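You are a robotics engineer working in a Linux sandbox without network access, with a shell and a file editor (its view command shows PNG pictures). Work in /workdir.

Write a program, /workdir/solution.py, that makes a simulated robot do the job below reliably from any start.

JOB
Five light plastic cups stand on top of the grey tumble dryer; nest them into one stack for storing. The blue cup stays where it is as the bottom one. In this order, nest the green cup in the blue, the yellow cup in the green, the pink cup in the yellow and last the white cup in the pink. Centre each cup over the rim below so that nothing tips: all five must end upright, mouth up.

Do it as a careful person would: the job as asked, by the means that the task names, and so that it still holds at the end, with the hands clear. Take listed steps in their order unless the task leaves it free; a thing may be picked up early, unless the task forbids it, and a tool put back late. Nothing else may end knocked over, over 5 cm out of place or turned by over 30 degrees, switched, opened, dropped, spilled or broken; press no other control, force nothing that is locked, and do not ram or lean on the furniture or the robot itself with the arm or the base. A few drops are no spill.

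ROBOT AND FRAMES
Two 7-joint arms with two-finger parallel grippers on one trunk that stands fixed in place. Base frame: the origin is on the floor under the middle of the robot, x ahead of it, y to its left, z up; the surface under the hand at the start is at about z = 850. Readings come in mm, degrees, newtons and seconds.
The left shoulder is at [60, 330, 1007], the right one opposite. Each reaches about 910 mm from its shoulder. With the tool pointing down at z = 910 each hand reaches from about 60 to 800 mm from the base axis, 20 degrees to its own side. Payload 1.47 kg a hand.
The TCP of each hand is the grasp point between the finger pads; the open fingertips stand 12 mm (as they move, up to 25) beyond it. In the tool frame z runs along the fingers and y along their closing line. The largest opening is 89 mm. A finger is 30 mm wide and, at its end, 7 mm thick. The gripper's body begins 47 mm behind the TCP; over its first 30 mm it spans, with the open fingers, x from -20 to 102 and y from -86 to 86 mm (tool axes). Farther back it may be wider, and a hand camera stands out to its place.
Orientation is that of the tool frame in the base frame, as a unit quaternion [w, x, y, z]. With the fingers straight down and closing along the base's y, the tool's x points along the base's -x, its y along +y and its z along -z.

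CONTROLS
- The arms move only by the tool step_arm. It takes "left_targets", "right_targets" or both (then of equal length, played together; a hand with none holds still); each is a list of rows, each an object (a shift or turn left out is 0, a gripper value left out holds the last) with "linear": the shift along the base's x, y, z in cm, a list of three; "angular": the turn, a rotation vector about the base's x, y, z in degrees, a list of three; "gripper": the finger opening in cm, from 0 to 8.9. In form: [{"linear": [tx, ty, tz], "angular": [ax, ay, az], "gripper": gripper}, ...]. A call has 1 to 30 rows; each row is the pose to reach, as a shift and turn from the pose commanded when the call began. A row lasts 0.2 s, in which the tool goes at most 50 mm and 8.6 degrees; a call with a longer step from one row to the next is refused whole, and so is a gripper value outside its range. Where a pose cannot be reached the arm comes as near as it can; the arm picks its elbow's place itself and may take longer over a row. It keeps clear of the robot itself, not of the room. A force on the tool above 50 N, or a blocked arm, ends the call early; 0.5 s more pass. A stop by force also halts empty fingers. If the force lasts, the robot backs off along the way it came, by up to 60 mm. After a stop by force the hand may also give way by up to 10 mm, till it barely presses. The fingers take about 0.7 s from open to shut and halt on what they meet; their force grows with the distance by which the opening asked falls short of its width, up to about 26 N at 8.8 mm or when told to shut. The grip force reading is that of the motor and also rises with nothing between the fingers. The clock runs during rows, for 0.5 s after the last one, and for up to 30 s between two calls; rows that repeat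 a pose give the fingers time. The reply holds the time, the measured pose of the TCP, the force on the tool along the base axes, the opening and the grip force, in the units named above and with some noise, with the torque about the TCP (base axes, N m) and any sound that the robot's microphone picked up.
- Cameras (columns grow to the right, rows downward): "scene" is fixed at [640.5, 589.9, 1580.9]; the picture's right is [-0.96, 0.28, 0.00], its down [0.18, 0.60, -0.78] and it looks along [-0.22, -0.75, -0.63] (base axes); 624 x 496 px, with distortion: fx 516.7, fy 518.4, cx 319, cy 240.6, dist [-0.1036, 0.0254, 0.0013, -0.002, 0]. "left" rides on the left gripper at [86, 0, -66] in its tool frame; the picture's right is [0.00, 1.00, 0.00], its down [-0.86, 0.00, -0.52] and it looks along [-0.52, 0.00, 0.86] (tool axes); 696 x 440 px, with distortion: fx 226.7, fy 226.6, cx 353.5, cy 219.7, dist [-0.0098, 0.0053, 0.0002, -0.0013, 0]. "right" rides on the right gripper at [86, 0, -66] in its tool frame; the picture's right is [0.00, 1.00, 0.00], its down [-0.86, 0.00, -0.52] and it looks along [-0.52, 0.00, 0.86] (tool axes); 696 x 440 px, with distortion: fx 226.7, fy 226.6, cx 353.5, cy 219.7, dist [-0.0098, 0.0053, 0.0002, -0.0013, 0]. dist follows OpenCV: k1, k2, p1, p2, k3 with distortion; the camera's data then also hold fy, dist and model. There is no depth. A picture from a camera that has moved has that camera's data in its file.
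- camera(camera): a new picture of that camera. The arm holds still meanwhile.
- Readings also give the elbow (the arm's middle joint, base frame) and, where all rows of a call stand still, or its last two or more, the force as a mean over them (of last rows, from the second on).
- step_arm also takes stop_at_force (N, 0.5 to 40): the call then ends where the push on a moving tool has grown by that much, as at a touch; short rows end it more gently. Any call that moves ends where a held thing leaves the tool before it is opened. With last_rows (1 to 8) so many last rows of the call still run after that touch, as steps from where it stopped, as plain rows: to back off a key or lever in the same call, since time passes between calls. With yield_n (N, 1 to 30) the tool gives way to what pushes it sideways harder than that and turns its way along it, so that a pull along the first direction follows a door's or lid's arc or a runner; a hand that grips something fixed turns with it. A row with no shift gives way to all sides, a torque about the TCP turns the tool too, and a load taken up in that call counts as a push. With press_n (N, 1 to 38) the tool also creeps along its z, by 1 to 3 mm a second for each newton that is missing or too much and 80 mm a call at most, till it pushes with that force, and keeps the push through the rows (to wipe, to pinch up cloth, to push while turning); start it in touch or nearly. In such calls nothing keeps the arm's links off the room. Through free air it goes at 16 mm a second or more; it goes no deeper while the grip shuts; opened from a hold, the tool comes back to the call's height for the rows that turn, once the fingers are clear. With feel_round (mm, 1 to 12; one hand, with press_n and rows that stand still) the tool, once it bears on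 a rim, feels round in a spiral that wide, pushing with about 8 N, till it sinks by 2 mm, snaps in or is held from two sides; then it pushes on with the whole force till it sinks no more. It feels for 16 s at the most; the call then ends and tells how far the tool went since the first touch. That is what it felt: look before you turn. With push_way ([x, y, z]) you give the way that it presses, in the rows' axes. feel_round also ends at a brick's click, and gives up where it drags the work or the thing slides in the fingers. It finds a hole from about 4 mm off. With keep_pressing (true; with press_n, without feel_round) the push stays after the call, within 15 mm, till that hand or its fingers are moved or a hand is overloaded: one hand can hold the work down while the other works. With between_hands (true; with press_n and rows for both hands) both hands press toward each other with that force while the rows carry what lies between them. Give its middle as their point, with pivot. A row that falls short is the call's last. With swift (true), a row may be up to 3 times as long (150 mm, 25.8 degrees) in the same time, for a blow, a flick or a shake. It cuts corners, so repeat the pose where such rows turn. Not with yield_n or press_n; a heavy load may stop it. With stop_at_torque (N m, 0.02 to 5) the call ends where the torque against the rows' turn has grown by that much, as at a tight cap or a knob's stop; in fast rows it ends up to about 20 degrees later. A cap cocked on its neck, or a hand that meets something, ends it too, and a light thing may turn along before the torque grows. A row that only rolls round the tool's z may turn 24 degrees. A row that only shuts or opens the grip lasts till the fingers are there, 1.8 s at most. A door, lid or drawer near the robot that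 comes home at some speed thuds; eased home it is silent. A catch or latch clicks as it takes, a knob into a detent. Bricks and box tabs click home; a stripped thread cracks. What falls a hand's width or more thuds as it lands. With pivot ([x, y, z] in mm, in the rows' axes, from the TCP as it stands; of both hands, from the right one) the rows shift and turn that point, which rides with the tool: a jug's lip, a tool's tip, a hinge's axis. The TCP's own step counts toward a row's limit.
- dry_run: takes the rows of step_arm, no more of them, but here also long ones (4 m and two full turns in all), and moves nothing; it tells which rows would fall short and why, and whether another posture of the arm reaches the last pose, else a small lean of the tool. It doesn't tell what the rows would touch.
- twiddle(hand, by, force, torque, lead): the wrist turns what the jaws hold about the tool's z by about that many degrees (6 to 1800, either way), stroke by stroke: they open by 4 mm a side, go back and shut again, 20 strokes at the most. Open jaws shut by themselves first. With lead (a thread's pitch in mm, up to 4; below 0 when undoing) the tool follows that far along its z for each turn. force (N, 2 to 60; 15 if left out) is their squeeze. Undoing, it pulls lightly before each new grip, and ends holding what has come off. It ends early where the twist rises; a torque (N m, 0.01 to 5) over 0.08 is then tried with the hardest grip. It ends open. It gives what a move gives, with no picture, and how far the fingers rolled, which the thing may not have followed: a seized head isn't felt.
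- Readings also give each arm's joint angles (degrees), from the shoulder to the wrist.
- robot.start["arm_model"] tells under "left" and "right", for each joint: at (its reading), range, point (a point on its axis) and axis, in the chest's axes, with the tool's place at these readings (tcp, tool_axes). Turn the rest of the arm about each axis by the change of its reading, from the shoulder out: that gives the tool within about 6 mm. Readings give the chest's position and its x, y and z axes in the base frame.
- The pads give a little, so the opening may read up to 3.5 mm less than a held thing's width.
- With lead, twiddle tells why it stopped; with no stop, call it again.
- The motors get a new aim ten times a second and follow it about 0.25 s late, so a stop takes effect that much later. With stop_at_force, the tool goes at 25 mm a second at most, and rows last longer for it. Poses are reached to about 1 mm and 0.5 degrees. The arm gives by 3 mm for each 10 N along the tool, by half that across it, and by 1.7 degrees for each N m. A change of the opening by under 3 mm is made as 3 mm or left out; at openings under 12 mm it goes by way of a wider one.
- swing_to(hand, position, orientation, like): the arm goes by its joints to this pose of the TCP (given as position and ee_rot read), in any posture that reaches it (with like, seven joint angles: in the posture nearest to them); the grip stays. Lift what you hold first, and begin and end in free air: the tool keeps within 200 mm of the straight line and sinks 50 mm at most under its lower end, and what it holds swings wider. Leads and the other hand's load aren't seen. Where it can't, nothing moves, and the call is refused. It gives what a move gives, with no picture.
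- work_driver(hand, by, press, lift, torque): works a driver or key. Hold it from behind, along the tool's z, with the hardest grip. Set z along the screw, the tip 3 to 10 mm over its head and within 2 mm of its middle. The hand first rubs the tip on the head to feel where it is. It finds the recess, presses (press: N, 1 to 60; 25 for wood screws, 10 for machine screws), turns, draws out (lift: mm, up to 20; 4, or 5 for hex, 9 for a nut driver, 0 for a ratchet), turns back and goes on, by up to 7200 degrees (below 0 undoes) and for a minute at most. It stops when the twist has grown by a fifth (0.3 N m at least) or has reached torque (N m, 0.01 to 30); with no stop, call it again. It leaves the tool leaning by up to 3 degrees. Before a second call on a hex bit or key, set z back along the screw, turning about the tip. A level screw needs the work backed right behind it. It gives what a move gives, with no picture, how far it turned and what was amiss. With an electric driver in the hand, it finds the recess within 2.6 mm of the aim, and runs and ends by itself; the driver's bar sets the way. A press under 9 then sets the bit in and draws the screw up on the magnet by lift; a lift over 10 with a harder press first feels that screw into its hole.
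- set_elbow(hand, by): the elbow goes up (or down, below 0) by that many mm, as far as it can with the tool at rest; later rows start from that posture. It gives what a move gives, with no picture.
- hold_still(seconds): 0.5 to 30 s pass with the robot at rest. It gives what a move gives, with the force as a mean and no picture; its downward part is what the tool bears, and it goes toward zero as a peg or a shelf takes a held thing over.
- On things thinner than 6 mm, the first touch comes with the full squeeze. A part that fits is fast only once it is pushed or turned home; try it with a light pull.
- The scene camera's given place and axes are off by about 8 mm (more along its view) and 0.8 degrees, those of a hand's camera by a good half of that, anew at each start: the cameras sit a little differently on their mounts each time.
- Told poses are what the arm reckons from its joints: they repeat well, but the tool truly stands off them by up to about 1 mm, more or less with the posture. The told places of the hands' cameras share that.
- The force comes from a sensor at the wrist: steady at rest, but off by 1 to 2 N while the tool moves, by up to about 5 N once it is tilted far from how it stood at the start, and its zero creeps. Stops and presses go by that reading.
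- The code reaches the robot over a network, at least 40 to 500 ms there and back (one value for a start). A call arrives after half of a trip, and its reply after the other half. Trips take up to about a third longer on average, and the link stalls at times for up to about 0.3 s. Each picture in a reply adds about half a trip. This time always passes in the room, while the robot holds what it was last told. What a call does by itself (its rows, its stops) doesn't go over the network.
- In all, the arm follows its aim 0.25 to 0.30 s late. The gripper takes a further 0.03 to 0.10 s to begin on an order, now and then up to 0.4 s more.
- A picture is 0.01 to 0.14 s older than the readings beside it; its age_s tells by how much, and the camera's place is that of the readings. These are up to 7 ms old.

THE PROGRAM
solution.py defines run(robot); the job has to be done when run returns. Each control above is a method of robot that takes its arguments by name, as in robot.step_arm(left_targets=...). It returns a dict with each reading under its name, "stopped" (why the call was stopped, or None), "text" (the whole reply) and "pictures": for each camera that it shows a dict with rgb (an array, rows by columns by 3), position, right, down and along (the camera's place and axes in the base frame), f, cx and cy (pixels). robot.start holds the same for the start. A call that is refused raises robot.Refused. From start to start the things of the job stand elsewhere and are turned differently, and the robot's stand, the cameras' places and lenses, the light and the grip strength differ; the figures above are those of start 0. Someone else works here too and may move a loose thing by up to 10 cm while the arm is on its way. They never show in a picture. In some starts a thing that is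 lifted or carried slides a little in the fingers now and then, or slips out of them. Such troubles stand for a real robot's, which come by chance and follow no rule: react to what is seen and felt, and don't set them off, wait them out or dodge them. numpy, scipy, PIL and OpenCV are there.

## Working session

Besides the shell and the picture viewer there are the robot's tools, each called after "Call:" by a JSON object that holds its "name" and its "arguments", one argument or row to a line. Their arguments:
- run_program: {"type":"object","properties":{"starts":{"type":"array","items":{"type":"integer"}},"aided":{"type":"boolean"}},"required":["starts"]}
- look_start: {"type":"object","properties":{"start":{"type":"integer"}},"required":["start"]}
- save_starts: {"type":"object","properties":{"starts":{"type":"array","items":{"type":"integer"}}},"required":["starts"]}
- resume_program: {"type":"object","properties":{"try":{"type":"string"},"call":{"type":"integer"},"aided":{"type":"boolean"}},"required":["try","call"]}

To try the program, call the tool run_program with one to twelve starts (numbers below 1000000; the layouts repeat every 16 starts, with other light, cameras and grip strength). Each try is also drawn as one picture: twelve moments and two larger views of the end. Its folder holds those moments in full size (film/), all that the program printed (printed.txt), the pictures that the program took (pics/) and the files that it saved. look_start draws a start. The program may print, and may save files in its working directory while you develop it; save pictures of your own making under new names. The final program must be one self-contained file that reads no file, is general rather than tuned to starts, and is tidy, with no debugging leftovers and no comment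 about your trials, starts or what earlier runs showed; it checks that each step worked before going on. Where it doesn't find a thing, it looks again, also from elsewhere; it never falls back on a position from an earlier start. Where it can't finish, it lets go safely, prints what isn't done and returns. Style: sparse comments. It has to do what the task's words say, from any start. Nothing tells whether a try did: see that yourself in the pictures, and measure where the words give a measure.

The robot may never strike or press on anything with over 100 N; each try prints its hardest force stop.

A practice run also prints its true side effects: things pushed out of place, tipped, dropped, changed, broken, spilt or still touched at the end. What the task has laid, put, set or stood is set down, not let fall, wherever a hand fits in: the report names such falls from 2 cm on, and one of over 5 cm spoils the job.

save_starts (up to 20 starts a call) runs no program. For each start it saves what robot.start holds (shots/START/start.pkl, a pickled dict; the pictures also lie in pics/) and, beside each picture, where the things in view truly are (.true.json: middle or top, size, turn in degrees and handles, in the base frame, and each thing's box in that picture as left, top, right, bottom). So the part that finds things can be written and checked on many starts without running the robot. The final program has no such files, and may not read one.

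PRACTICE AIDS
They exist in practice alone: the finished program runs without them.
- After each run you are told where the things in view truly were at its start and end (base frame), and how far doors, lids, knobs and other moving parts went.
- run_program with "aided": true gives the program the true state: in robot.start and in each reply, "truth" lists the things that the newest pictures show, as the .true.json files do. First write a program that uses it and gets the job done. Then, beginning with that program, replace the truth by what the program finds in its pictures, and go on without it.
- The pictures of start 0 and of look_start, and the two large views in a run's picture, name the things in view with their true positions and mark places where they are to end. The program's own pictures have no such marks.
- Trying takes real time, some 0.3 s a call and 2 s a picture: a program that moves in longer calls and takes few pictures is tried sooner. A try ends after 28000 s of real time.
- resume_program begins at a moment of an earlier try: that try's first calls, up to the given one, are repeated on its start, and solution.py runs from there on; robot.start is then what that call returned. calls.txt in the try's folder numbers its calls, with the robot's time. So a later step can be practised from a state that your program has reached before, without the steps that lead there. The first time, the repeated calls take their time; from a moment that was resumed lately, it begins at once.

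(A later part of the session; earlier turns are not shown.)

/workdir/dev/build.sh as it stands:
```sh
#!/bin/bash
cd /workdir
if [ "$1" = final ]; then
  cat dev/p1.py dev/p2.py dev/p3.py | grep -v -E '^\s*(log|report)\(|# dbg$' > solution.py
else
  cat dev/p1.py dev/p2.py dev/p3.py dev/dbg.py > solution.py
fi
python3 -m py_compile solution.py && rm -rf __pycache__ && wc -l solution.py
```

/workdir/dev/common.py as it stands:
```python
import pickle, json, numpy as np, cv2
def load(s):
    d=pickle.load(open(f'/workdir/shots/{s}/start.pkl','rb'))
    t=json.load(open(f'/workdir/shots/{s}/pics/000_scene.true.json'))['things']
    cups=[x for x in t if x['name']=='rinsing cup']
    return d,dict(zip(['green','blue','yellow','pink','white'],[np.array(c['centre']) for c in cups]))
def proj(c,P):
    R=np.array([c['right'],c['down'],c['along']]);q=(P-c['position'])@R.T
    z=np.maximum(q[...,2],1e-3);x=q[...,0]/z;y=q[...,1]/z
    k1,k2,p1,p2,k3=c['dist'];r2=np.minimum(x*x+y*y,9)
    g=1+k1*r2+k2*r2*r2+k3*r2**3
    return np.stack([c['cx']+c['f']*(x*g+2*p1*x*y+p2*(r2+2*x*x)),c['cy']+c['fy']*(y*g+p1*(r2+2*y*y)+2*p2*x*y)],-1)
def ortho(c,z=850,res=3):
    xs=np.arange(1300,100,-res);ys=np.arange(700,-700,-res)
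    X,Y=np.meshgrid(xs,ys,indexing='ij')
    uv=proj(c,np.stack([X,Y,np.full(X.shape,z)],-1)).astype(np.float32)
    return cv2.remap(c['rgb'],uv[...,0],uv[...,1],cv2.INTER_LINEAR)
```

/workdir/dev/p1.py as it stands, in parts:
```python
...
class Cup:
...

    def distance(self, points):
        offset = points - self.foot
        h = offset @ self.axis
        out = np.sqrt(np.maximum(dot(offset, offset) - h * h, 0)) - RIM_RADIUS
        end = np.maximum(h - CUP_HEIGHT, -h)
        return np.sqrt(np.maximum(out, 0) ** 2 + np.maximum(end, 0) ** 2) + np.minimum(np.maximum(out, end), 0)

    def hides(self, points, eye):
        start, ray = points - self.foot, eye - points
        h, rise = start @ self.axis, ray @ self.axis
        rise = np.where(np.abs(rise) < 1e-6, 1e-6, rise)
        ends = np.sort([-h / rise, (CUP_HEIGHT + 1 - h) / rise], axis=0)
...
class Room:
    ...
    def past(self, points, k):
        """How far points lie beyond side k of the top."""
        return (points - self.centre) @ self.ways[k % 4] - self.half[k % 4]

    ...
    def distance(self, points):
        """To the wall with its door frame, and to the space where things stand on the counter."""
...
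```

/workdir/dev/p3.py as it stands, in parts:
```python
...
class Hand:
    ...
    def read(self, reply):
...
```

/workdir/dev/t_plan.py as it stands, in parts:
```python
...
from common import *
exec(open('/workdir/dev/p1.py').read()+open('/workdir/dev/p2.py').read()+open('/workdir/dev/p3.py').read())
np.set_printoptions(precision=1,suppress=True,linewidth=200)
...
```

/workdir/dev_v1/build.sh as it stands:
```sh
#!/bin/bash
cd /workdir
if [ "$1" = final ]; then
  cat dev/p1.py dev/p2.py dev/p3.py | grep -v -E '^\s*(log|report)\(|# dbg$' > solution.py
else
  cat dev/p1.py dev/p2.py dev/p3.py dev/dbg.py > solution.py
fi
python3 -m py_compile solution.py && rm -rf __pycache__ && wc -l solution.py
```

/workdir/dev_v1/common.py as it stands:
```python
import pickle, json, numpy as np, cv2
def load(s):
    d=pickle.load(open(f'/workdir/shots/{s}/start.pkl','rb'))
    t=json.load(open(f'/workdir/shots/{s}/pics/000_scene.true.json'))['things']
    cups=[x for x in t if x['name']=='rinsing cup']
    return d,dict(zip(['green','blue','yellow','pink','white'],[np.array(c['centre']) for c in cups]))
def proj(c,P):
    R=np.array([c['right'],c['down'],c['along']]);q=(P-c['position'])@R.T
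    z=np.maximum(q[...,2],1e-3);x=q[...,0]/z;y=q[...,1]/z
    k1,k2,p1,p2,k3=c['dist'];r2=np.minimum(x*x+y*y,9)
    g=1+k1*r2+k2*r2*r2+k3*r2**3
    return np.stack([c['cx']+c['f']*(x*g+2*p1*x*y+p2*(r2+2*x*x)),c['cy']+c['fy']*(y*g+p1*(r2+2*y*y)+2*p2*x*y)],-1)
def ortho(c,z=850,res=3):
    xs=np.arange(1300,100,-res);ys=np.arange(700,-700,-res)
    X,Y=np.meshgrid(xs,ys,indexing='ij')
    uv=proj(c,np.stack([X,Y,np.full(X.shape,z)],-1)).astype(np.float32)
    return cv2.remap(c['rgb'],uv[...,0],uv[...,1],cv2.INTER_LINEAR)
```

View /workdir/start0/pics/000_scene.png

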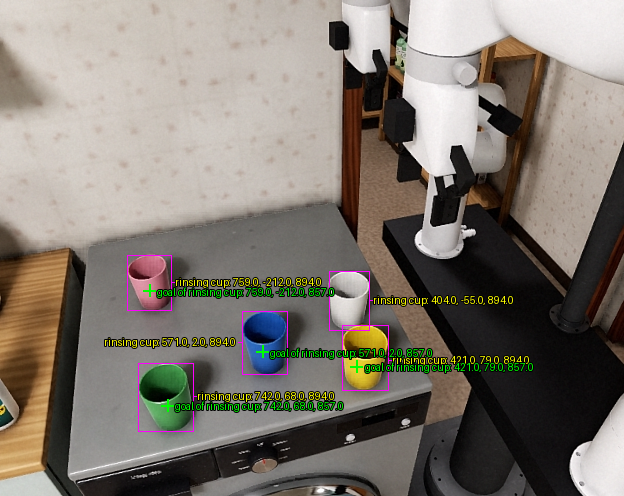

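```bash
cd /workdir && cp -r dev dev_v2 && python3 - <<'E'
p='dev/p1.py'
s=open(p).read()
old=s[s.index("    def distance(self, points):\n        \"\"\"To the wall"):]
new='''    def distance(self, points):
        """To the wall with its door frame, to what hangs on the wall, and to the things on the counter."""
        def corner(*gaps):
            return np.linalg.norm(np.maximum(gaps, 0), axis=0) + np.minimum(np.max(gaps, axis=0), 0)

        to_wall, past_end = -self.past(points, self.wall), self.past(points, self.counter + 2)
        wall = corner(to_wall, past_end - 100)
        hung = corner(to_wall - 90, past_end + 40, 1400 - points[..., 2])
        things = corner(65 - self.past(points, self.counter), self.past(points, self.wall + 2) + 40)
        return np.min([wall, hung, things], axis=0)
'''
s=s.replace(old,new)
open(p,'w').write(s)
E
export OMP_NUM_THREADS=1
(python3 dev/t_plan.py job 0 1 2 3 4 5 6 7 16 17 18 19 20 21 22 23 > /tmp/a.txt 2>&1 & python3 dev/t_plan.py job 8 9 10 11 12 13 14 15 24 25 26 27 28 29 30 31 > /tmp/b.txt 2>&1; wait); cat /tmp/a.txt /tmp/b.txt
```

```text
0 nest/l t25 r0 h74 z55 m33 risk2 | nest/r t17 r0 h74 z56 m32 risk1 | nest/r t55 r0 h74 z3 m31 risk4 | nest/r t25 r0 h74 z83 m29 risk3 | 15
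1 nest/l t32 r0 h74 z3 m32 risk1 | nest/r t24 r0 h74 z2 m31 risk1 | nest/l t38 r0 h74 z7 m30 risk3 | nest/r t32 r0 h74 z6 m22 risk4 | 14
2 nest/l t11 r0 h74 z5 m30 risk1 | nest/r t21 r0 h74 z3 m31 risk1 | nest/r t25 r0 h74 z87 m32 risk2 | nest/r t29 r0 h74 z43 m31 risk3 | 12
3 nest/l t18 r0 h74 z1 m33 risk1 | nest/r t19 r0 h74 z66 m35 risk1 | nest/l t52 r0 h74 z2 m26 risk2 | nest/r t34 r0 h74 z5 m30 risk3 | 16
4 nest/l t14 r0 h74 z38 m31 risk1 | nest/l t22 r0 h74 z65 m31 risk1 | nest/r t38 r0 h74 z34 m34 risk3 | nest/r t26 r0 h74 z74 m32 risk3 | 12
5 nest/l t33 r0 h74 z1 m33 risk1 | nest/l t22 r0 h74 z16 m33 risk1 | nest/r t41 r0 h74 z8 m21 risk6 | nest/r t28 r0 h74 z68 m29 risk3 | 11
6 nest/l t17 r0 h74 z5 m26 risk1 | nest/l t29 r0 h74 z1 m28 risk2 | nest/l t32 r0 h74 z191 m14 risk20 | nest/r t53 r0 h74 z22 m24 risk3 | 16
7 nest/l t15 r0 h74 z15 m32 risk1 | nest/l t21 r0 h74 z64 m31 risk2 | nest/l t26 r0 h74 z6 m30 risk2 | nest/r t31 r0 h74 z0 m30 risk3 | 11
16 moved yellow [513.9  91.7 850. ] nest/l t27 r0 h74 z81 m29 risk2 | nest/l t25 r0 h74 z12 m32 risk2 | nest/r t55 r0 h74 z2 m31 risk4 | nest/r t24 r0 h74 z68 m29 risk3 | 16
17 moved pink [718.6 133.1 850. ] nest/r t51 r0 h74 z5 m22 risk5 | nest/r t40 r0 h74 z0 m24 risk2 | nest/l t42 r0 h74 z55 m39 risk2 | nest/r t45 r0 h74 z28 m21 risk4 | 14
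18 moved white [ 604.  -230.7  850. ] nest/l t15 r0 h74 z0 m31 risk1 | nest/r t18 r0 h74 z11 m30 risk2 | nest/r t28 r0 h74 z18 m33 risk2 | nest/r t22 r0 h74 z42 m29 risk3 | 13
19 moved yellow [428.3   8.2 850. ] nest/l t19 r0 h74 z4 m34 risk1 | nest/r t22 r0 h74 z22 m31 risk1 | nest/l t48 r0 h74 z31 m31 risk3 | nest/r t31 r0 h74 z44 m31 risk3 | 15
20 moved white [ 451.6 -146.4  850. ] nest/l t8 r0 h74 z67 m29 risk1 | nest/l t20 r0 h74 z57 m32 risk1 | nest/r t33 r0 h74 z1 m32 risk2 | nest/r t23 r0 h74 z82 m30 risk3 | 12
21 moved green [730.7  21.2 850. ] nest/l t27 r0 h74 z1 m31 risk1 | nest/l t20 r0 h74 z28 m32 risk1 | nest/r t43 r0 h74 z14 m28 risk5 | nest/r t32 r0 h74 z1 m25 risk3 | 12
22 moved pink [935.3 202.8 850. ] nest/l t21 r0 h74 z5 m30 risk1 | nest/l t31 r0 h74 z1 m29 risk2 | nest/l t68 r0 h74 z203 m9 risk37 | nest/r t54 r0 h74 z7 m26 risk3 | 17
23 moved blue [560.4 -10.8 850. ] nest/l t13 r0 h74 z21 m31 risk1 | nest/l t25 r0 h74 z52 m30 risk2 | nest/l t28 r0 h74 z3 m32 risk2 | nest/r t25 r0 h74 z53 m29 risk3 | 10
8 nest/l t15 r0 h74 z2 m33 risk1 | nest/l t21 r0 h74 z4 m31 risk1 | nest/r t65 r0 h74 z35 m22 risk8 | nest/l t32 r0 h74 z3 m31 risk3 | 14
9 nest/l t30 r0 h74 z5 m25 risk1 | nest/r t17 r0 h74 z59 m31 risk1 | nest/r t45 r0 h74 z109 m37 risk3 | nest/r t29 r0 h74 z3 m24 risk3 | 13
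10 nest/l t31 r0 h74 z7 m30 risk1 | nest/r t29 r0 h74 z18 m31 risk1 | nest/r t55 r0 h74 z169 m15 risk11 | nest/r t37 r0 h74 z2 m31 risk3 | 11
11 nest/l t35 r0 h74 z1 m25 risk1 | nest/l t28 r0 h74 z23 m31 risk1 | nest/r t26 r0 h74 z18 m29 risk8 | nest/r t36 r0 h74 z0 m23 risk3 | 12
12 nest/l t14 r0 h74 z25 m32 risk1 | nest/r t20 r0 h74 z1 m31 risk1 | nest/l t40 r0 h74 z1 m32 risk2 | nest/l t35 r0 h74 z1 m30 risk3 | 15
13 nest/r t28 r0 h74 z2 m31 risk1 | nest/r t26 r0 h74 z3 m31 risk1 | nest/l t52 r0 h74 z2 m29 risk3 | nest/r t40 r0 h74 z1 m32 risk3 | 11
14 nest/l t15 r0 h74 z15 m24 risk1 | nest/r t19 r0 h74 z17 m32 risk1 | nest/l t39 r0 h74 z26 m26 risk3 | nest/r t33 r0 h74 z45 m29 risk3 | 13
15 nest/l t24 r0 h74 z1 m31 risk1 | nest/l t30 r0 h74 z4 m30 risk1 | nest/r t50 r0 h74 z12 m27 risk2 | nest/l t43 r0 h74 z7 m30 risk3 | 17
24 moved green [614.6 291.  850. ] nest/l t16 r0 h74 z1 m33 risk1 | nest/l t21 r0 h74 z6 m31 risk1 | nest/r t65 r0 h74 z5 m21 risk9 | nest/l t33 r0 h74 z4 m31 risk3 | 15
25 moved yellow [549.8  20.1 850. ] nest/l t33 r0 h74 z5 m33 risk1 | nest/r t23 r0 h74 z51 m32 risk1 | nest/r t49 r0 h74 z2 m32 risk3 | nest/r t26 r0 h74 z1 m26 risk3 | 13
26 moved white [ 699.2 -143.9  850. ] nest/l t33 r0 h74 z7 m30 risk2 | nest/r t30 r0 h74 z17 m30 risk1 | nest/r t55 r0 h74 z172 m15 risk11 | nest/r t37 r0 h74 z6 m32 risk3 | 11
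27 moved blue [632.1 -34.4 850. ] nest/l t45 r0 h74 z33 m31 risk2 | nest/r t38 r0 h74 z0 m37 risk2 | nest/r t68 r0 h74 z1 m23 risk7 | nest/r t35 r0 h74 z1 m20 risk4 | 13
28 moved pink [890.2  19.6 850. ] nest/l t16 r0 h74 z13 m33 risk1 | nest/l t24 r0 h74 z0 m31 risk1 | stand/l t68 r0 h74 z2 m14 risk7 | nest/r t27 r0 h74 z15 m29 risk2 | nest/r t24 r0 h74 z38 m26 risk3 | 28
29 moved white [ 746.1 -264.   850. ] nest/r t26 r0 h74 z13 m32 risk1 | nest/r t25 r0 h74 z9 m26 risk1 | nest/l t53 r0 h74 z1 m32 risk3 | nest/r t38 r0 h74 z7 m30 risk3 | 18
30 moved blue [580.7   8.5 850. ] nest/l t17 r0 h74 z8 m31 risk2 | nest/r t22 r0 h74 z41 m30 risk1 | nest/r t36 r0 h74 z57 m29 risk3 | nest/r t30 r0 h74 z32 m29 risk3 | 12
31 moved yellow [572.2 -10.5 850. ] nest/l t23 r0 h74 z0 m31 risk1 | nest/l t28 r0 h74 z42 m31 risk1 | nest/r t49 r0 h74 z0 m30 risk2 | nest/r t33 r0 h74 z0 m29 risk3 | 15
```

```bash
cd /workdir && dev/build.sh
```

```text
1345 solution.py
```

Call:
{"name": "run_program", "arguments": {
  "starts": [48,49,50,51,52,53,54,55]
}}

```text
start 48: the program ran to its end; ended at 241 s after 167 calls; force stops 0; side effects: none; picture: runs/013_start48/film.png
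truly, at the start (base frame, mm): rinsing cup middle [742.0, 68.0, 894.0], turned 51.0 degrees; rinsing cup middle [571.0, 2.0, 894.0], turned -31.0 degrees; rinsing cup middle [421.0, 79.0, 894.0], turned -68.0 degrees; rinsing cup middle [759.0, -212.0, 894.0], turned -115.0 degrees; rinsing cup middle [404.0, -55.0, 894.0], turned -9.0 degrees; tumble dryer start button middle [355.0, 136.0, 760.0], slid to -0.0 (shut 0.0, open 2.0); tumble dryer power button middle [460.0, 136.0, 760.0], slid to -0.0 (shut 0.0, open 2.0)
truly, at the end (base frame, mm): rinsing cup middle [571.0, 1.0, 946.0], turned 80.0 degrees; rinsing cup middle [571.0, 1.0, 894.0], turned -30.0 degrees; rinsing cup middle [571.0, 1.0, 997.0], turned -44.0 degrees; rinsing cup middle [571.0, 1.0, 1049.0], turned -62.0 degrees; rinsing cup middle [571.0, 2.0, 1102.0], turned -18.0 degrees
truly, parts that move: tumble dryer start button slides from 0 (shut) to 2 (open) mm: -0 at the start, -0 to -0 on the way, -0 at the end; tumble dryer power button slides from 0 (shut) to 2 (open) mm: -0 at the start, -0 to -0 on the way, -0 at the end; tumble dryer program dial turns from 0 (shut) to 315 (open) degrees: -0 at the start, -0 to -0 on the way, -0 at the end; tumble dryer water tank slides from 0 (shut) to 200 (open) mm: 0 at the start, 0 to 0 on the way, 0 at the end; spray bottle trigger turns from 0 (shut) to 20 (open) degrees: -0 at the start, -0 to -0 on the way, -0 at the end; refill pump slides from 0 (shut) to 30 (open) mm: -0 at the start, -0 to -0 on the way, -0 at the end
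The five cups are nested.

start 49: the program ran to its end; ended at 270 s after 160 calls; force stops 0; side effects: none; picture: runs/013_start49/film.png
truly, at the start (base frame, mm): rinsing cup middle [658.0, 221.0, 894.0], turned 6.0 degrees; rinsing cup middle [684.0, 3.0, 894.0], turned 92.0 degrees; rinsing cup middle [630.0, -286.0, 894.0], turned -51.0 degrees; rinsing cup middle [785.0, 189.0, 894.0], turned 13.0 degrees; rinsing cup middle [738.0, -277.0, 894.0], turned -180.0 degrees
truly, at the end (base frame, mm): rinsing cup middle [684.0, 3.0, 947.0], turned -76.0 degrees; rinsing cup middle [684.0, 3.0, 894.0], turned 92.0 degrees; rinsing cup middle [684.0, 3.0, 999.0], turned -32.0 degrees; rinsing cup middle [684.0, 2.0, 1051.0], turned -54.0 degrees; rinsing cup middle [684.0, 2.0, 1104.0], turned -148.0 degrees; spray bottle trigger middle [650.0, 436.0, 1075.0], turned to -0.0 degrees (shut 0.0, open 20.0); spray bottle middle [650.0, 400.0, 985.0], turned -90.0 degrees
truly, parts that move: spray bottle trigger turns from 0 (shut) to 20 (open) degrees: -0 at the start, -0 to -0 on the way, -0 at the end; tumble dryer water tank slides from 0 (shut) to 200 (open) mm: 0 at the start, 0 to 0 on the way, 0 at the end; tumble dryer program dial turns from 0 (shut) to 315 (open) degrees: -0 at the start, -0 to -0 on the way, -0 at the end; refill pump slides from 0 (shut) to 30 (open) mm: -0 at the start, -0 to -0 on the way, -0 at the end
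The five cups are nested.

start 50: the program ran to its end; ended at 630 s after 355 calls; force stops 0; side effects: none; picture: runs/013_start50/film.png
truly, at the start (base frame, mm): rinsing cup middle [681.0, 286.0, 894.0], turned 83.0 degrees; rinsing cup middle [538.0, 45.0, 894.0], turned -160.0 degrees; rinsing cup middle [354.0, -24.0, 894.0], turned -19.0 degrees; rinsing cup middle [678.0, -43.0, 894.0], turned -156.0 degrees; rinsing cup middle [617.0, -168.0, 894.0], turned 23.0 degrees; tumble dryer start button middle [296.0, -6.0, 760.0], slid to -0.0 (shut 0.0, open 2.0); tumble dryer power button middle [370.0, 68.0, 760.0], slid to -0.0 (shut 0.0, open 2.0)
truly, at the end (base frame, mm): rinsing cup middle [538.0, 42.0, 946.0], turned 2.0 degrees; rinsing cup middle [538.0, 42.0, 894.0], turned -160.0 degrees; rinsing cup middle [538.0, 42.0, 997.0], turned -32.0 degrees; rinsing cup middle [538.0, 42.0, 1049.0], turned -126.0 degrees; rinsing cup middle [538.0, 42.0, 1103.0], turned 93.0 degrees
truly, parts that move: tumble dryer start button slides from 0 (shut) to 2 (open) mm: -0 at the start, -0 to -0 on the way, -0 at the end; tumble dryer power button slides from 0 (shut) to 2 (open) mm: -0 at the start, -0 to -0 on the way, -0 at the end; tumble dryer program dial turns from 0 (shut) to 315 (open) degrees: -0 at the start, -0 to -0 on the way, -0 at the end; tumble dryer water tank slides from 0 (shut) to 200 (open) mm: 0 at the start, 0 to 0 on the way, 0 at the end; spray bottle trigger turns from 0 (shut) to 20 (open) degrees: -0 at the start, -0 to -0 on the way, -0 at the end
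Trying again: the left hand was stopped: stopped in row 8 (left hand): the held thing left the tool; the commanded pose is now the measured one.
Trying again: the right hand was stopped: stopped in row 5 (right hand): the held thing left the tool; the commanded pose is now the measured one.
Trying again: the right hand was stopped: stopped in row 6 (right hand): the held thing left the tool; the commanded pose is now the measured one.
Trying again: the right hand was stopped: stopped in row 6 (right hand): the held thing left the tool; the commanded pose is now the measured one.
The five cups are nested.

start 51: the program ran to its end; ended at 356 s after 233 calls; force stops 0; side effects: none; picture: runs/013_start51/film.png
truly, at the start (base frame, mm): rinsing cup middle [699.0, 295.0, 894.0], turned -107.0 degrees; rinsing cup middle [631.0, 17.0, 894.0], turned -50.0 degrees; rinsing cup middle [492.0, 24.0, 894.0], turned 136.0 degrees; rinsing cup middle [828.0, 15.0, 894.0], turned -136.0 degrees; rinsing cup middle [531.0, -107.0, 894.0], turned -41.0 degrees; tumble dryer program dial middle [474.0, 183.0, 776.0], turned to -0.0 degrees (shut 0.0, open 315.0); tumble dryer start button middle [296.0, -6.0, 760.0], slid to -0.0 (shut 0.0, open 2.0); tumble dryer power button middle [370.0, 68.0, 760.0], slid to -0.0 (shut 0.0, open 2.0)
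truly, at the end (base frame, mm): rinsing cup middle [631.0, 18.0, 946.0], turned -130.0 degrees; rinsing cup middle [631.0, 18.0, 894.0], turned -50.0 degrees; rinsing cup middle [631.0, 19.0, 997.0], turned 145.0 degrees; rinsing cup middle [631.0, 19.0, 1049.0], turned -170.0 degrees; rinsing cup middle [631.0, 20.0, 1102.0], turned -34.0 degrees
truly, parts that move: tumble dryer program dial turns from 0 (shut) to 315 (open) degrees: -0 at the start, -0 to -0 on the way, -0 at the end; tumble dryer start button slides from 0 (shut) to 2 (open) mm: -0 at the start, -0 to -0 on the way, -0 at the end; tumble dryer power button slides from 0 (shut) to 2 (open) mm: -0 at the start, -0 to -0 on the way, -0 at the end; tumble dryer water tank slides from 0 (shut) to 200 (open) mm: 0 at the start, 0 to 0 on the way, 0 at the end; spray bottle trigger turns from 0 (shut) to 20 (open) degrees: -0 at the start, -0 to -0 on the way, -0 at the end; refill pump slides from 0 (shut) to 30 (open) mm: -0 at the start, -0 to -0 on the way, -0 at the end
Trying again: the left hand was stopped: stopped in row 6 (left hand): the held thing left the tool; the commanded pose is now the measured one.
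The five cups are nested.

start 52: the program ran to its end; ended at 245 s after 163 calls; force stops 0; side effects: none; picture: runs/013_start52/film.png
truly, at the start (base frame, mm): rinsing cup middle [642.0, 111.0, 894.0], turned 71.0 degrees; rinsing cup middle [556.0, -12.0, 894.0], turned 171.0 degrees; rinsing cup middle [496.0, 121.0, 894.0], turned 163.0 degrees; rinsing cup middle [804.0, -180.0, 894.0], turned -57.0 degrees; rinsing cup middle [506.0, -160.0, 894.0], turned 47.0 degrees; tumble dryer start button middle [405.0, 186.0, 760.0], slid to -0.0 (shut 0.0, open 2.0); tumble dryer power button middle [510.0, 186.0, 760.0], slid to -0.0 (shut 0.0, open 2.0)
truly, at the end (base frame, mm): rinsing cup middle [557.0, -13.0, 947.0], turned 30.0 degrees; rinsing cup middle [557.0, -13.0, 894.0], turned 171.0 degrees; rinsing cup middle [557.0, -13.0, 999.0], turned 154.0 degrees; rinsing cup middle [557.0, -13.0, 1051.0], turned 8.0 degrees; rinsing cup middle [557.0, -13.0, 1105.0], turned 73.0 degrees
truly, parts that move: tumble dryer start button slides from 0 (shut) to 2 (open) mm: -0 at the start, -0 to -0 on the way, -0 at the end; tumble dryer power button slides from 0 (shut) to 2 (open) mm: -0 at the start, -0 to -0 on the way, -0 at the end; tumble dryer program dial turns from 0 (shut) to 315 (open) degrees: -0 at the start, -0 to -0 on the way, -0 at the end; tumble dryer water tank slides from 0 (shut) to 200 (open) mm: 0 at the start, 0 to 0 on the way, 0 at the end; spray bottle trigger turns from 0 (shut) to 20 (open) degrees: -0 at the start, -0 to -0 on the way, -0 at the end; refill pump slides from 0 (shut) to 30 (open) mm: -0 at the start, -0 to -0 on the way, -0 at the end
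The five cups are nested.

start 53: the program ran to its end; ended at 230 s after 159 calls; force stops 0; side effects: none; picture: runs/013_start53/film.png
truly, at the start (base frame, mm): rinsing cup middle [798.0, 74.0, 894.0], turned -133.0 degrees; rinsing cup middle [550.0, -71.0, 894.0], turned -12.0 degrees; rinsing cup middle [410.0, 31.0, 894.0], turned -82.0 degrees; rinsing cup middle [832.0, -342.0, 894.0], turned 37.0 degrees; rinsing cup middle [472.0, -267.0, 894.0], turned -153.0 degrees
truly, at the end (base frame, mm): rinsing cup middle [550.0, -72.0, 946.0], turned 157.0 degrees; rinsing cup middle [550.0, -72.0, 894.0], turned -13.0 degrees; rinsing cup middle [550.0, -72.0, 998.0], turned -83.0 degrees; rinsing cup middle [550.0, -71.0, 1050.0], turned 119.0 degrees; rinsing cup middle [549.0, -71.0, 1102.0], turned -119.0 degrees
truly, parts that move: tumble dryer program dial turns from 0 (shut) to 315 (open) degrees: -0 at the start, -0 to -0 on the way, -0 at the end; tumble dryer power button slides from 0 (shut) to 2 (open) mm: -0 at the start, -0 to -0 on the way, -0 at the end; tumble dryer start button slides from 0 (shut) to 2 (open) mm: -0 at the start, -0 to -0 on the way, -0 at the end; tumble dryer water tank slides from 0 (shut) to 200 (open) mm: 0 at the start, 0 to 0 on the way, 0 at the end; spray bottle trigger turns from 0 (shut) to 20 (open) degrees: -0 at the start, -0 to -0 on the way, -0 at the end; refill pump slides from 0 (shut) to 30 (open) mm: -0 at the start, -0 to -0 on the way, -0 at the end
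The five cups are nested.

start 54: the program ran to its end; ended at 247 s after 156 calls; force stops 0; side effects: none; picture: runs/013_start54/film.png
truly, at the start (base frame, mm): rinsing cup middle [556.0, 144.0, 894.0], turned 45.0 degrees; rinsing cup middle [736.0, 100.0, 894.0], turned 85.0 degrees; rinsing cup middle [576.0, -226.0, 894.0], turned 172.0 degrees; rinsing cup middle [843.0, 210.0, 894.0], turned -124.0 degrees; rinsing cup middle [834.0, -118.0, 894.0], turned 14.0 degrees; spray bottle trigger middle [650.0, 436.0, 1075.0], turned to -0.0 degrees (shut 0.0, open 20.0)
truly, at the end (base frame, mm): rinsing cup middle [735.0, 101.0, 946.0], turned 58.0 degrees; rinsing cup middle [735.0, 101.0, 894.0], turned 85.0 degrees; rinsing cup middle [736.0, 101.0, 997.0], turned -126.0 degrees; rinsing cup middle [736.0, 101.0, 1049.0], turned -128.0 degrees; rinsing cup middle [736.0, 102.0, 1101.0], turned 31.0 degrees; spray bottle trigger middle [650.0, 436.0, 1075.0], turned to -0.0 degrees (shut 0.0, open 20.0); spray bottle middle [650.0, 400.0, 985.0], turned -90.0 degrees
truly, parts that move: spray bottle trigger turns from 0 (shut) to 20 (open) degrees: -0 at the start, -0 to -0 on the way, -0 at the end; tumble dryer water tank slides from 0 (shut) to 200 (open) mm: 0 at the start, 0 to 0 on the way, 0 at the end; tumble dryer program dial turns from 0 (shut) to 315 (open) degrees: -0 at the start, -0 to -0 on the way, -0 at the end; refill pump slides from 0 (shut) to 30 (open) mm: -0 at the start, -0 to -0 on the way, -0 at the end
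The five cups are nested.

start 55: the program ran to its end; ended at 234 s after 153 calls; force stops 0; side effects: none; picture: runs/013_start55/film.png
truly, at the start (base frame, mm): rinsing cup middle [530.0, 168.0, 894.0], turned -104.0 degrees; rinsing cup middle [596.0, 33.0, 894.0], turned 58.0 degrees; rinsing cup middle [443.0, 66.0, 894.0], turned 85.0 degrees; rinsing cup middle [785.0, 192.0, 894.0], turned -74.0 degrees; rinsing cup middle [651.0, -292.0, 894.0], turned 123.0 degrees; tumble dryer start button middle [296.0, -6.0, 760.0], slid to -0.0 (shut 0.0, open 2.0); tumble dryer program dial middle [474.0, 183.0, 776.0], turned to -0.0 degrees (shut 0.0, open 315.0); tumble dryer power button middle [370.0, 68.0, 760.0], slid to -0.0 (shut 0.0, open 2.0)
truly, at the end (base frame, mm): rinsing cup middle [597.0, 34.0, 946.0], turned -105.0 degrees; rinsing cup middle [597.0, 34.0, 894.0], turned 59.0 degrees; rinsing cup middle [597.0, 34.0, 998.0], turned 108.0 degrees; rinsing cup middle [597.0, 33.0, 1050.0], turned -118.0 degrees; rinsing cup middle [597.0, 34.0, 1102.0], turned 162.0 degrees
truly, parts that move: tumble dryer start button slides from 0 (shut) to 2 (open) mm: -0 at the start, -0 to -0 on the way, -0 at the end; tumble dryer program dial turns from 0 (shut) to 315 (open) degrees: -0 at the start, -0 to -0 on the way, -0 at the end; tumble dryer power button slides from 0 (shut) to 2 (open) mm: -0 at the start, -0 to -0 on the way, -0 at the end; tumble dryer water tank slides from 0 (shut) to 200 (open) mm: 0 at the start, 0 to 0 on the way, 0 at the end; spray bottle trigger turns from 0 (shut) to 20 (open) degrees: -0 at the start, -0 to -0 on the way, -0 at the end; refill pump slides from 0 (shut) to 30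 (open) mm: -0 at the start, -0 to -0 on the way, -0 at the end
The five cups are nested.
```

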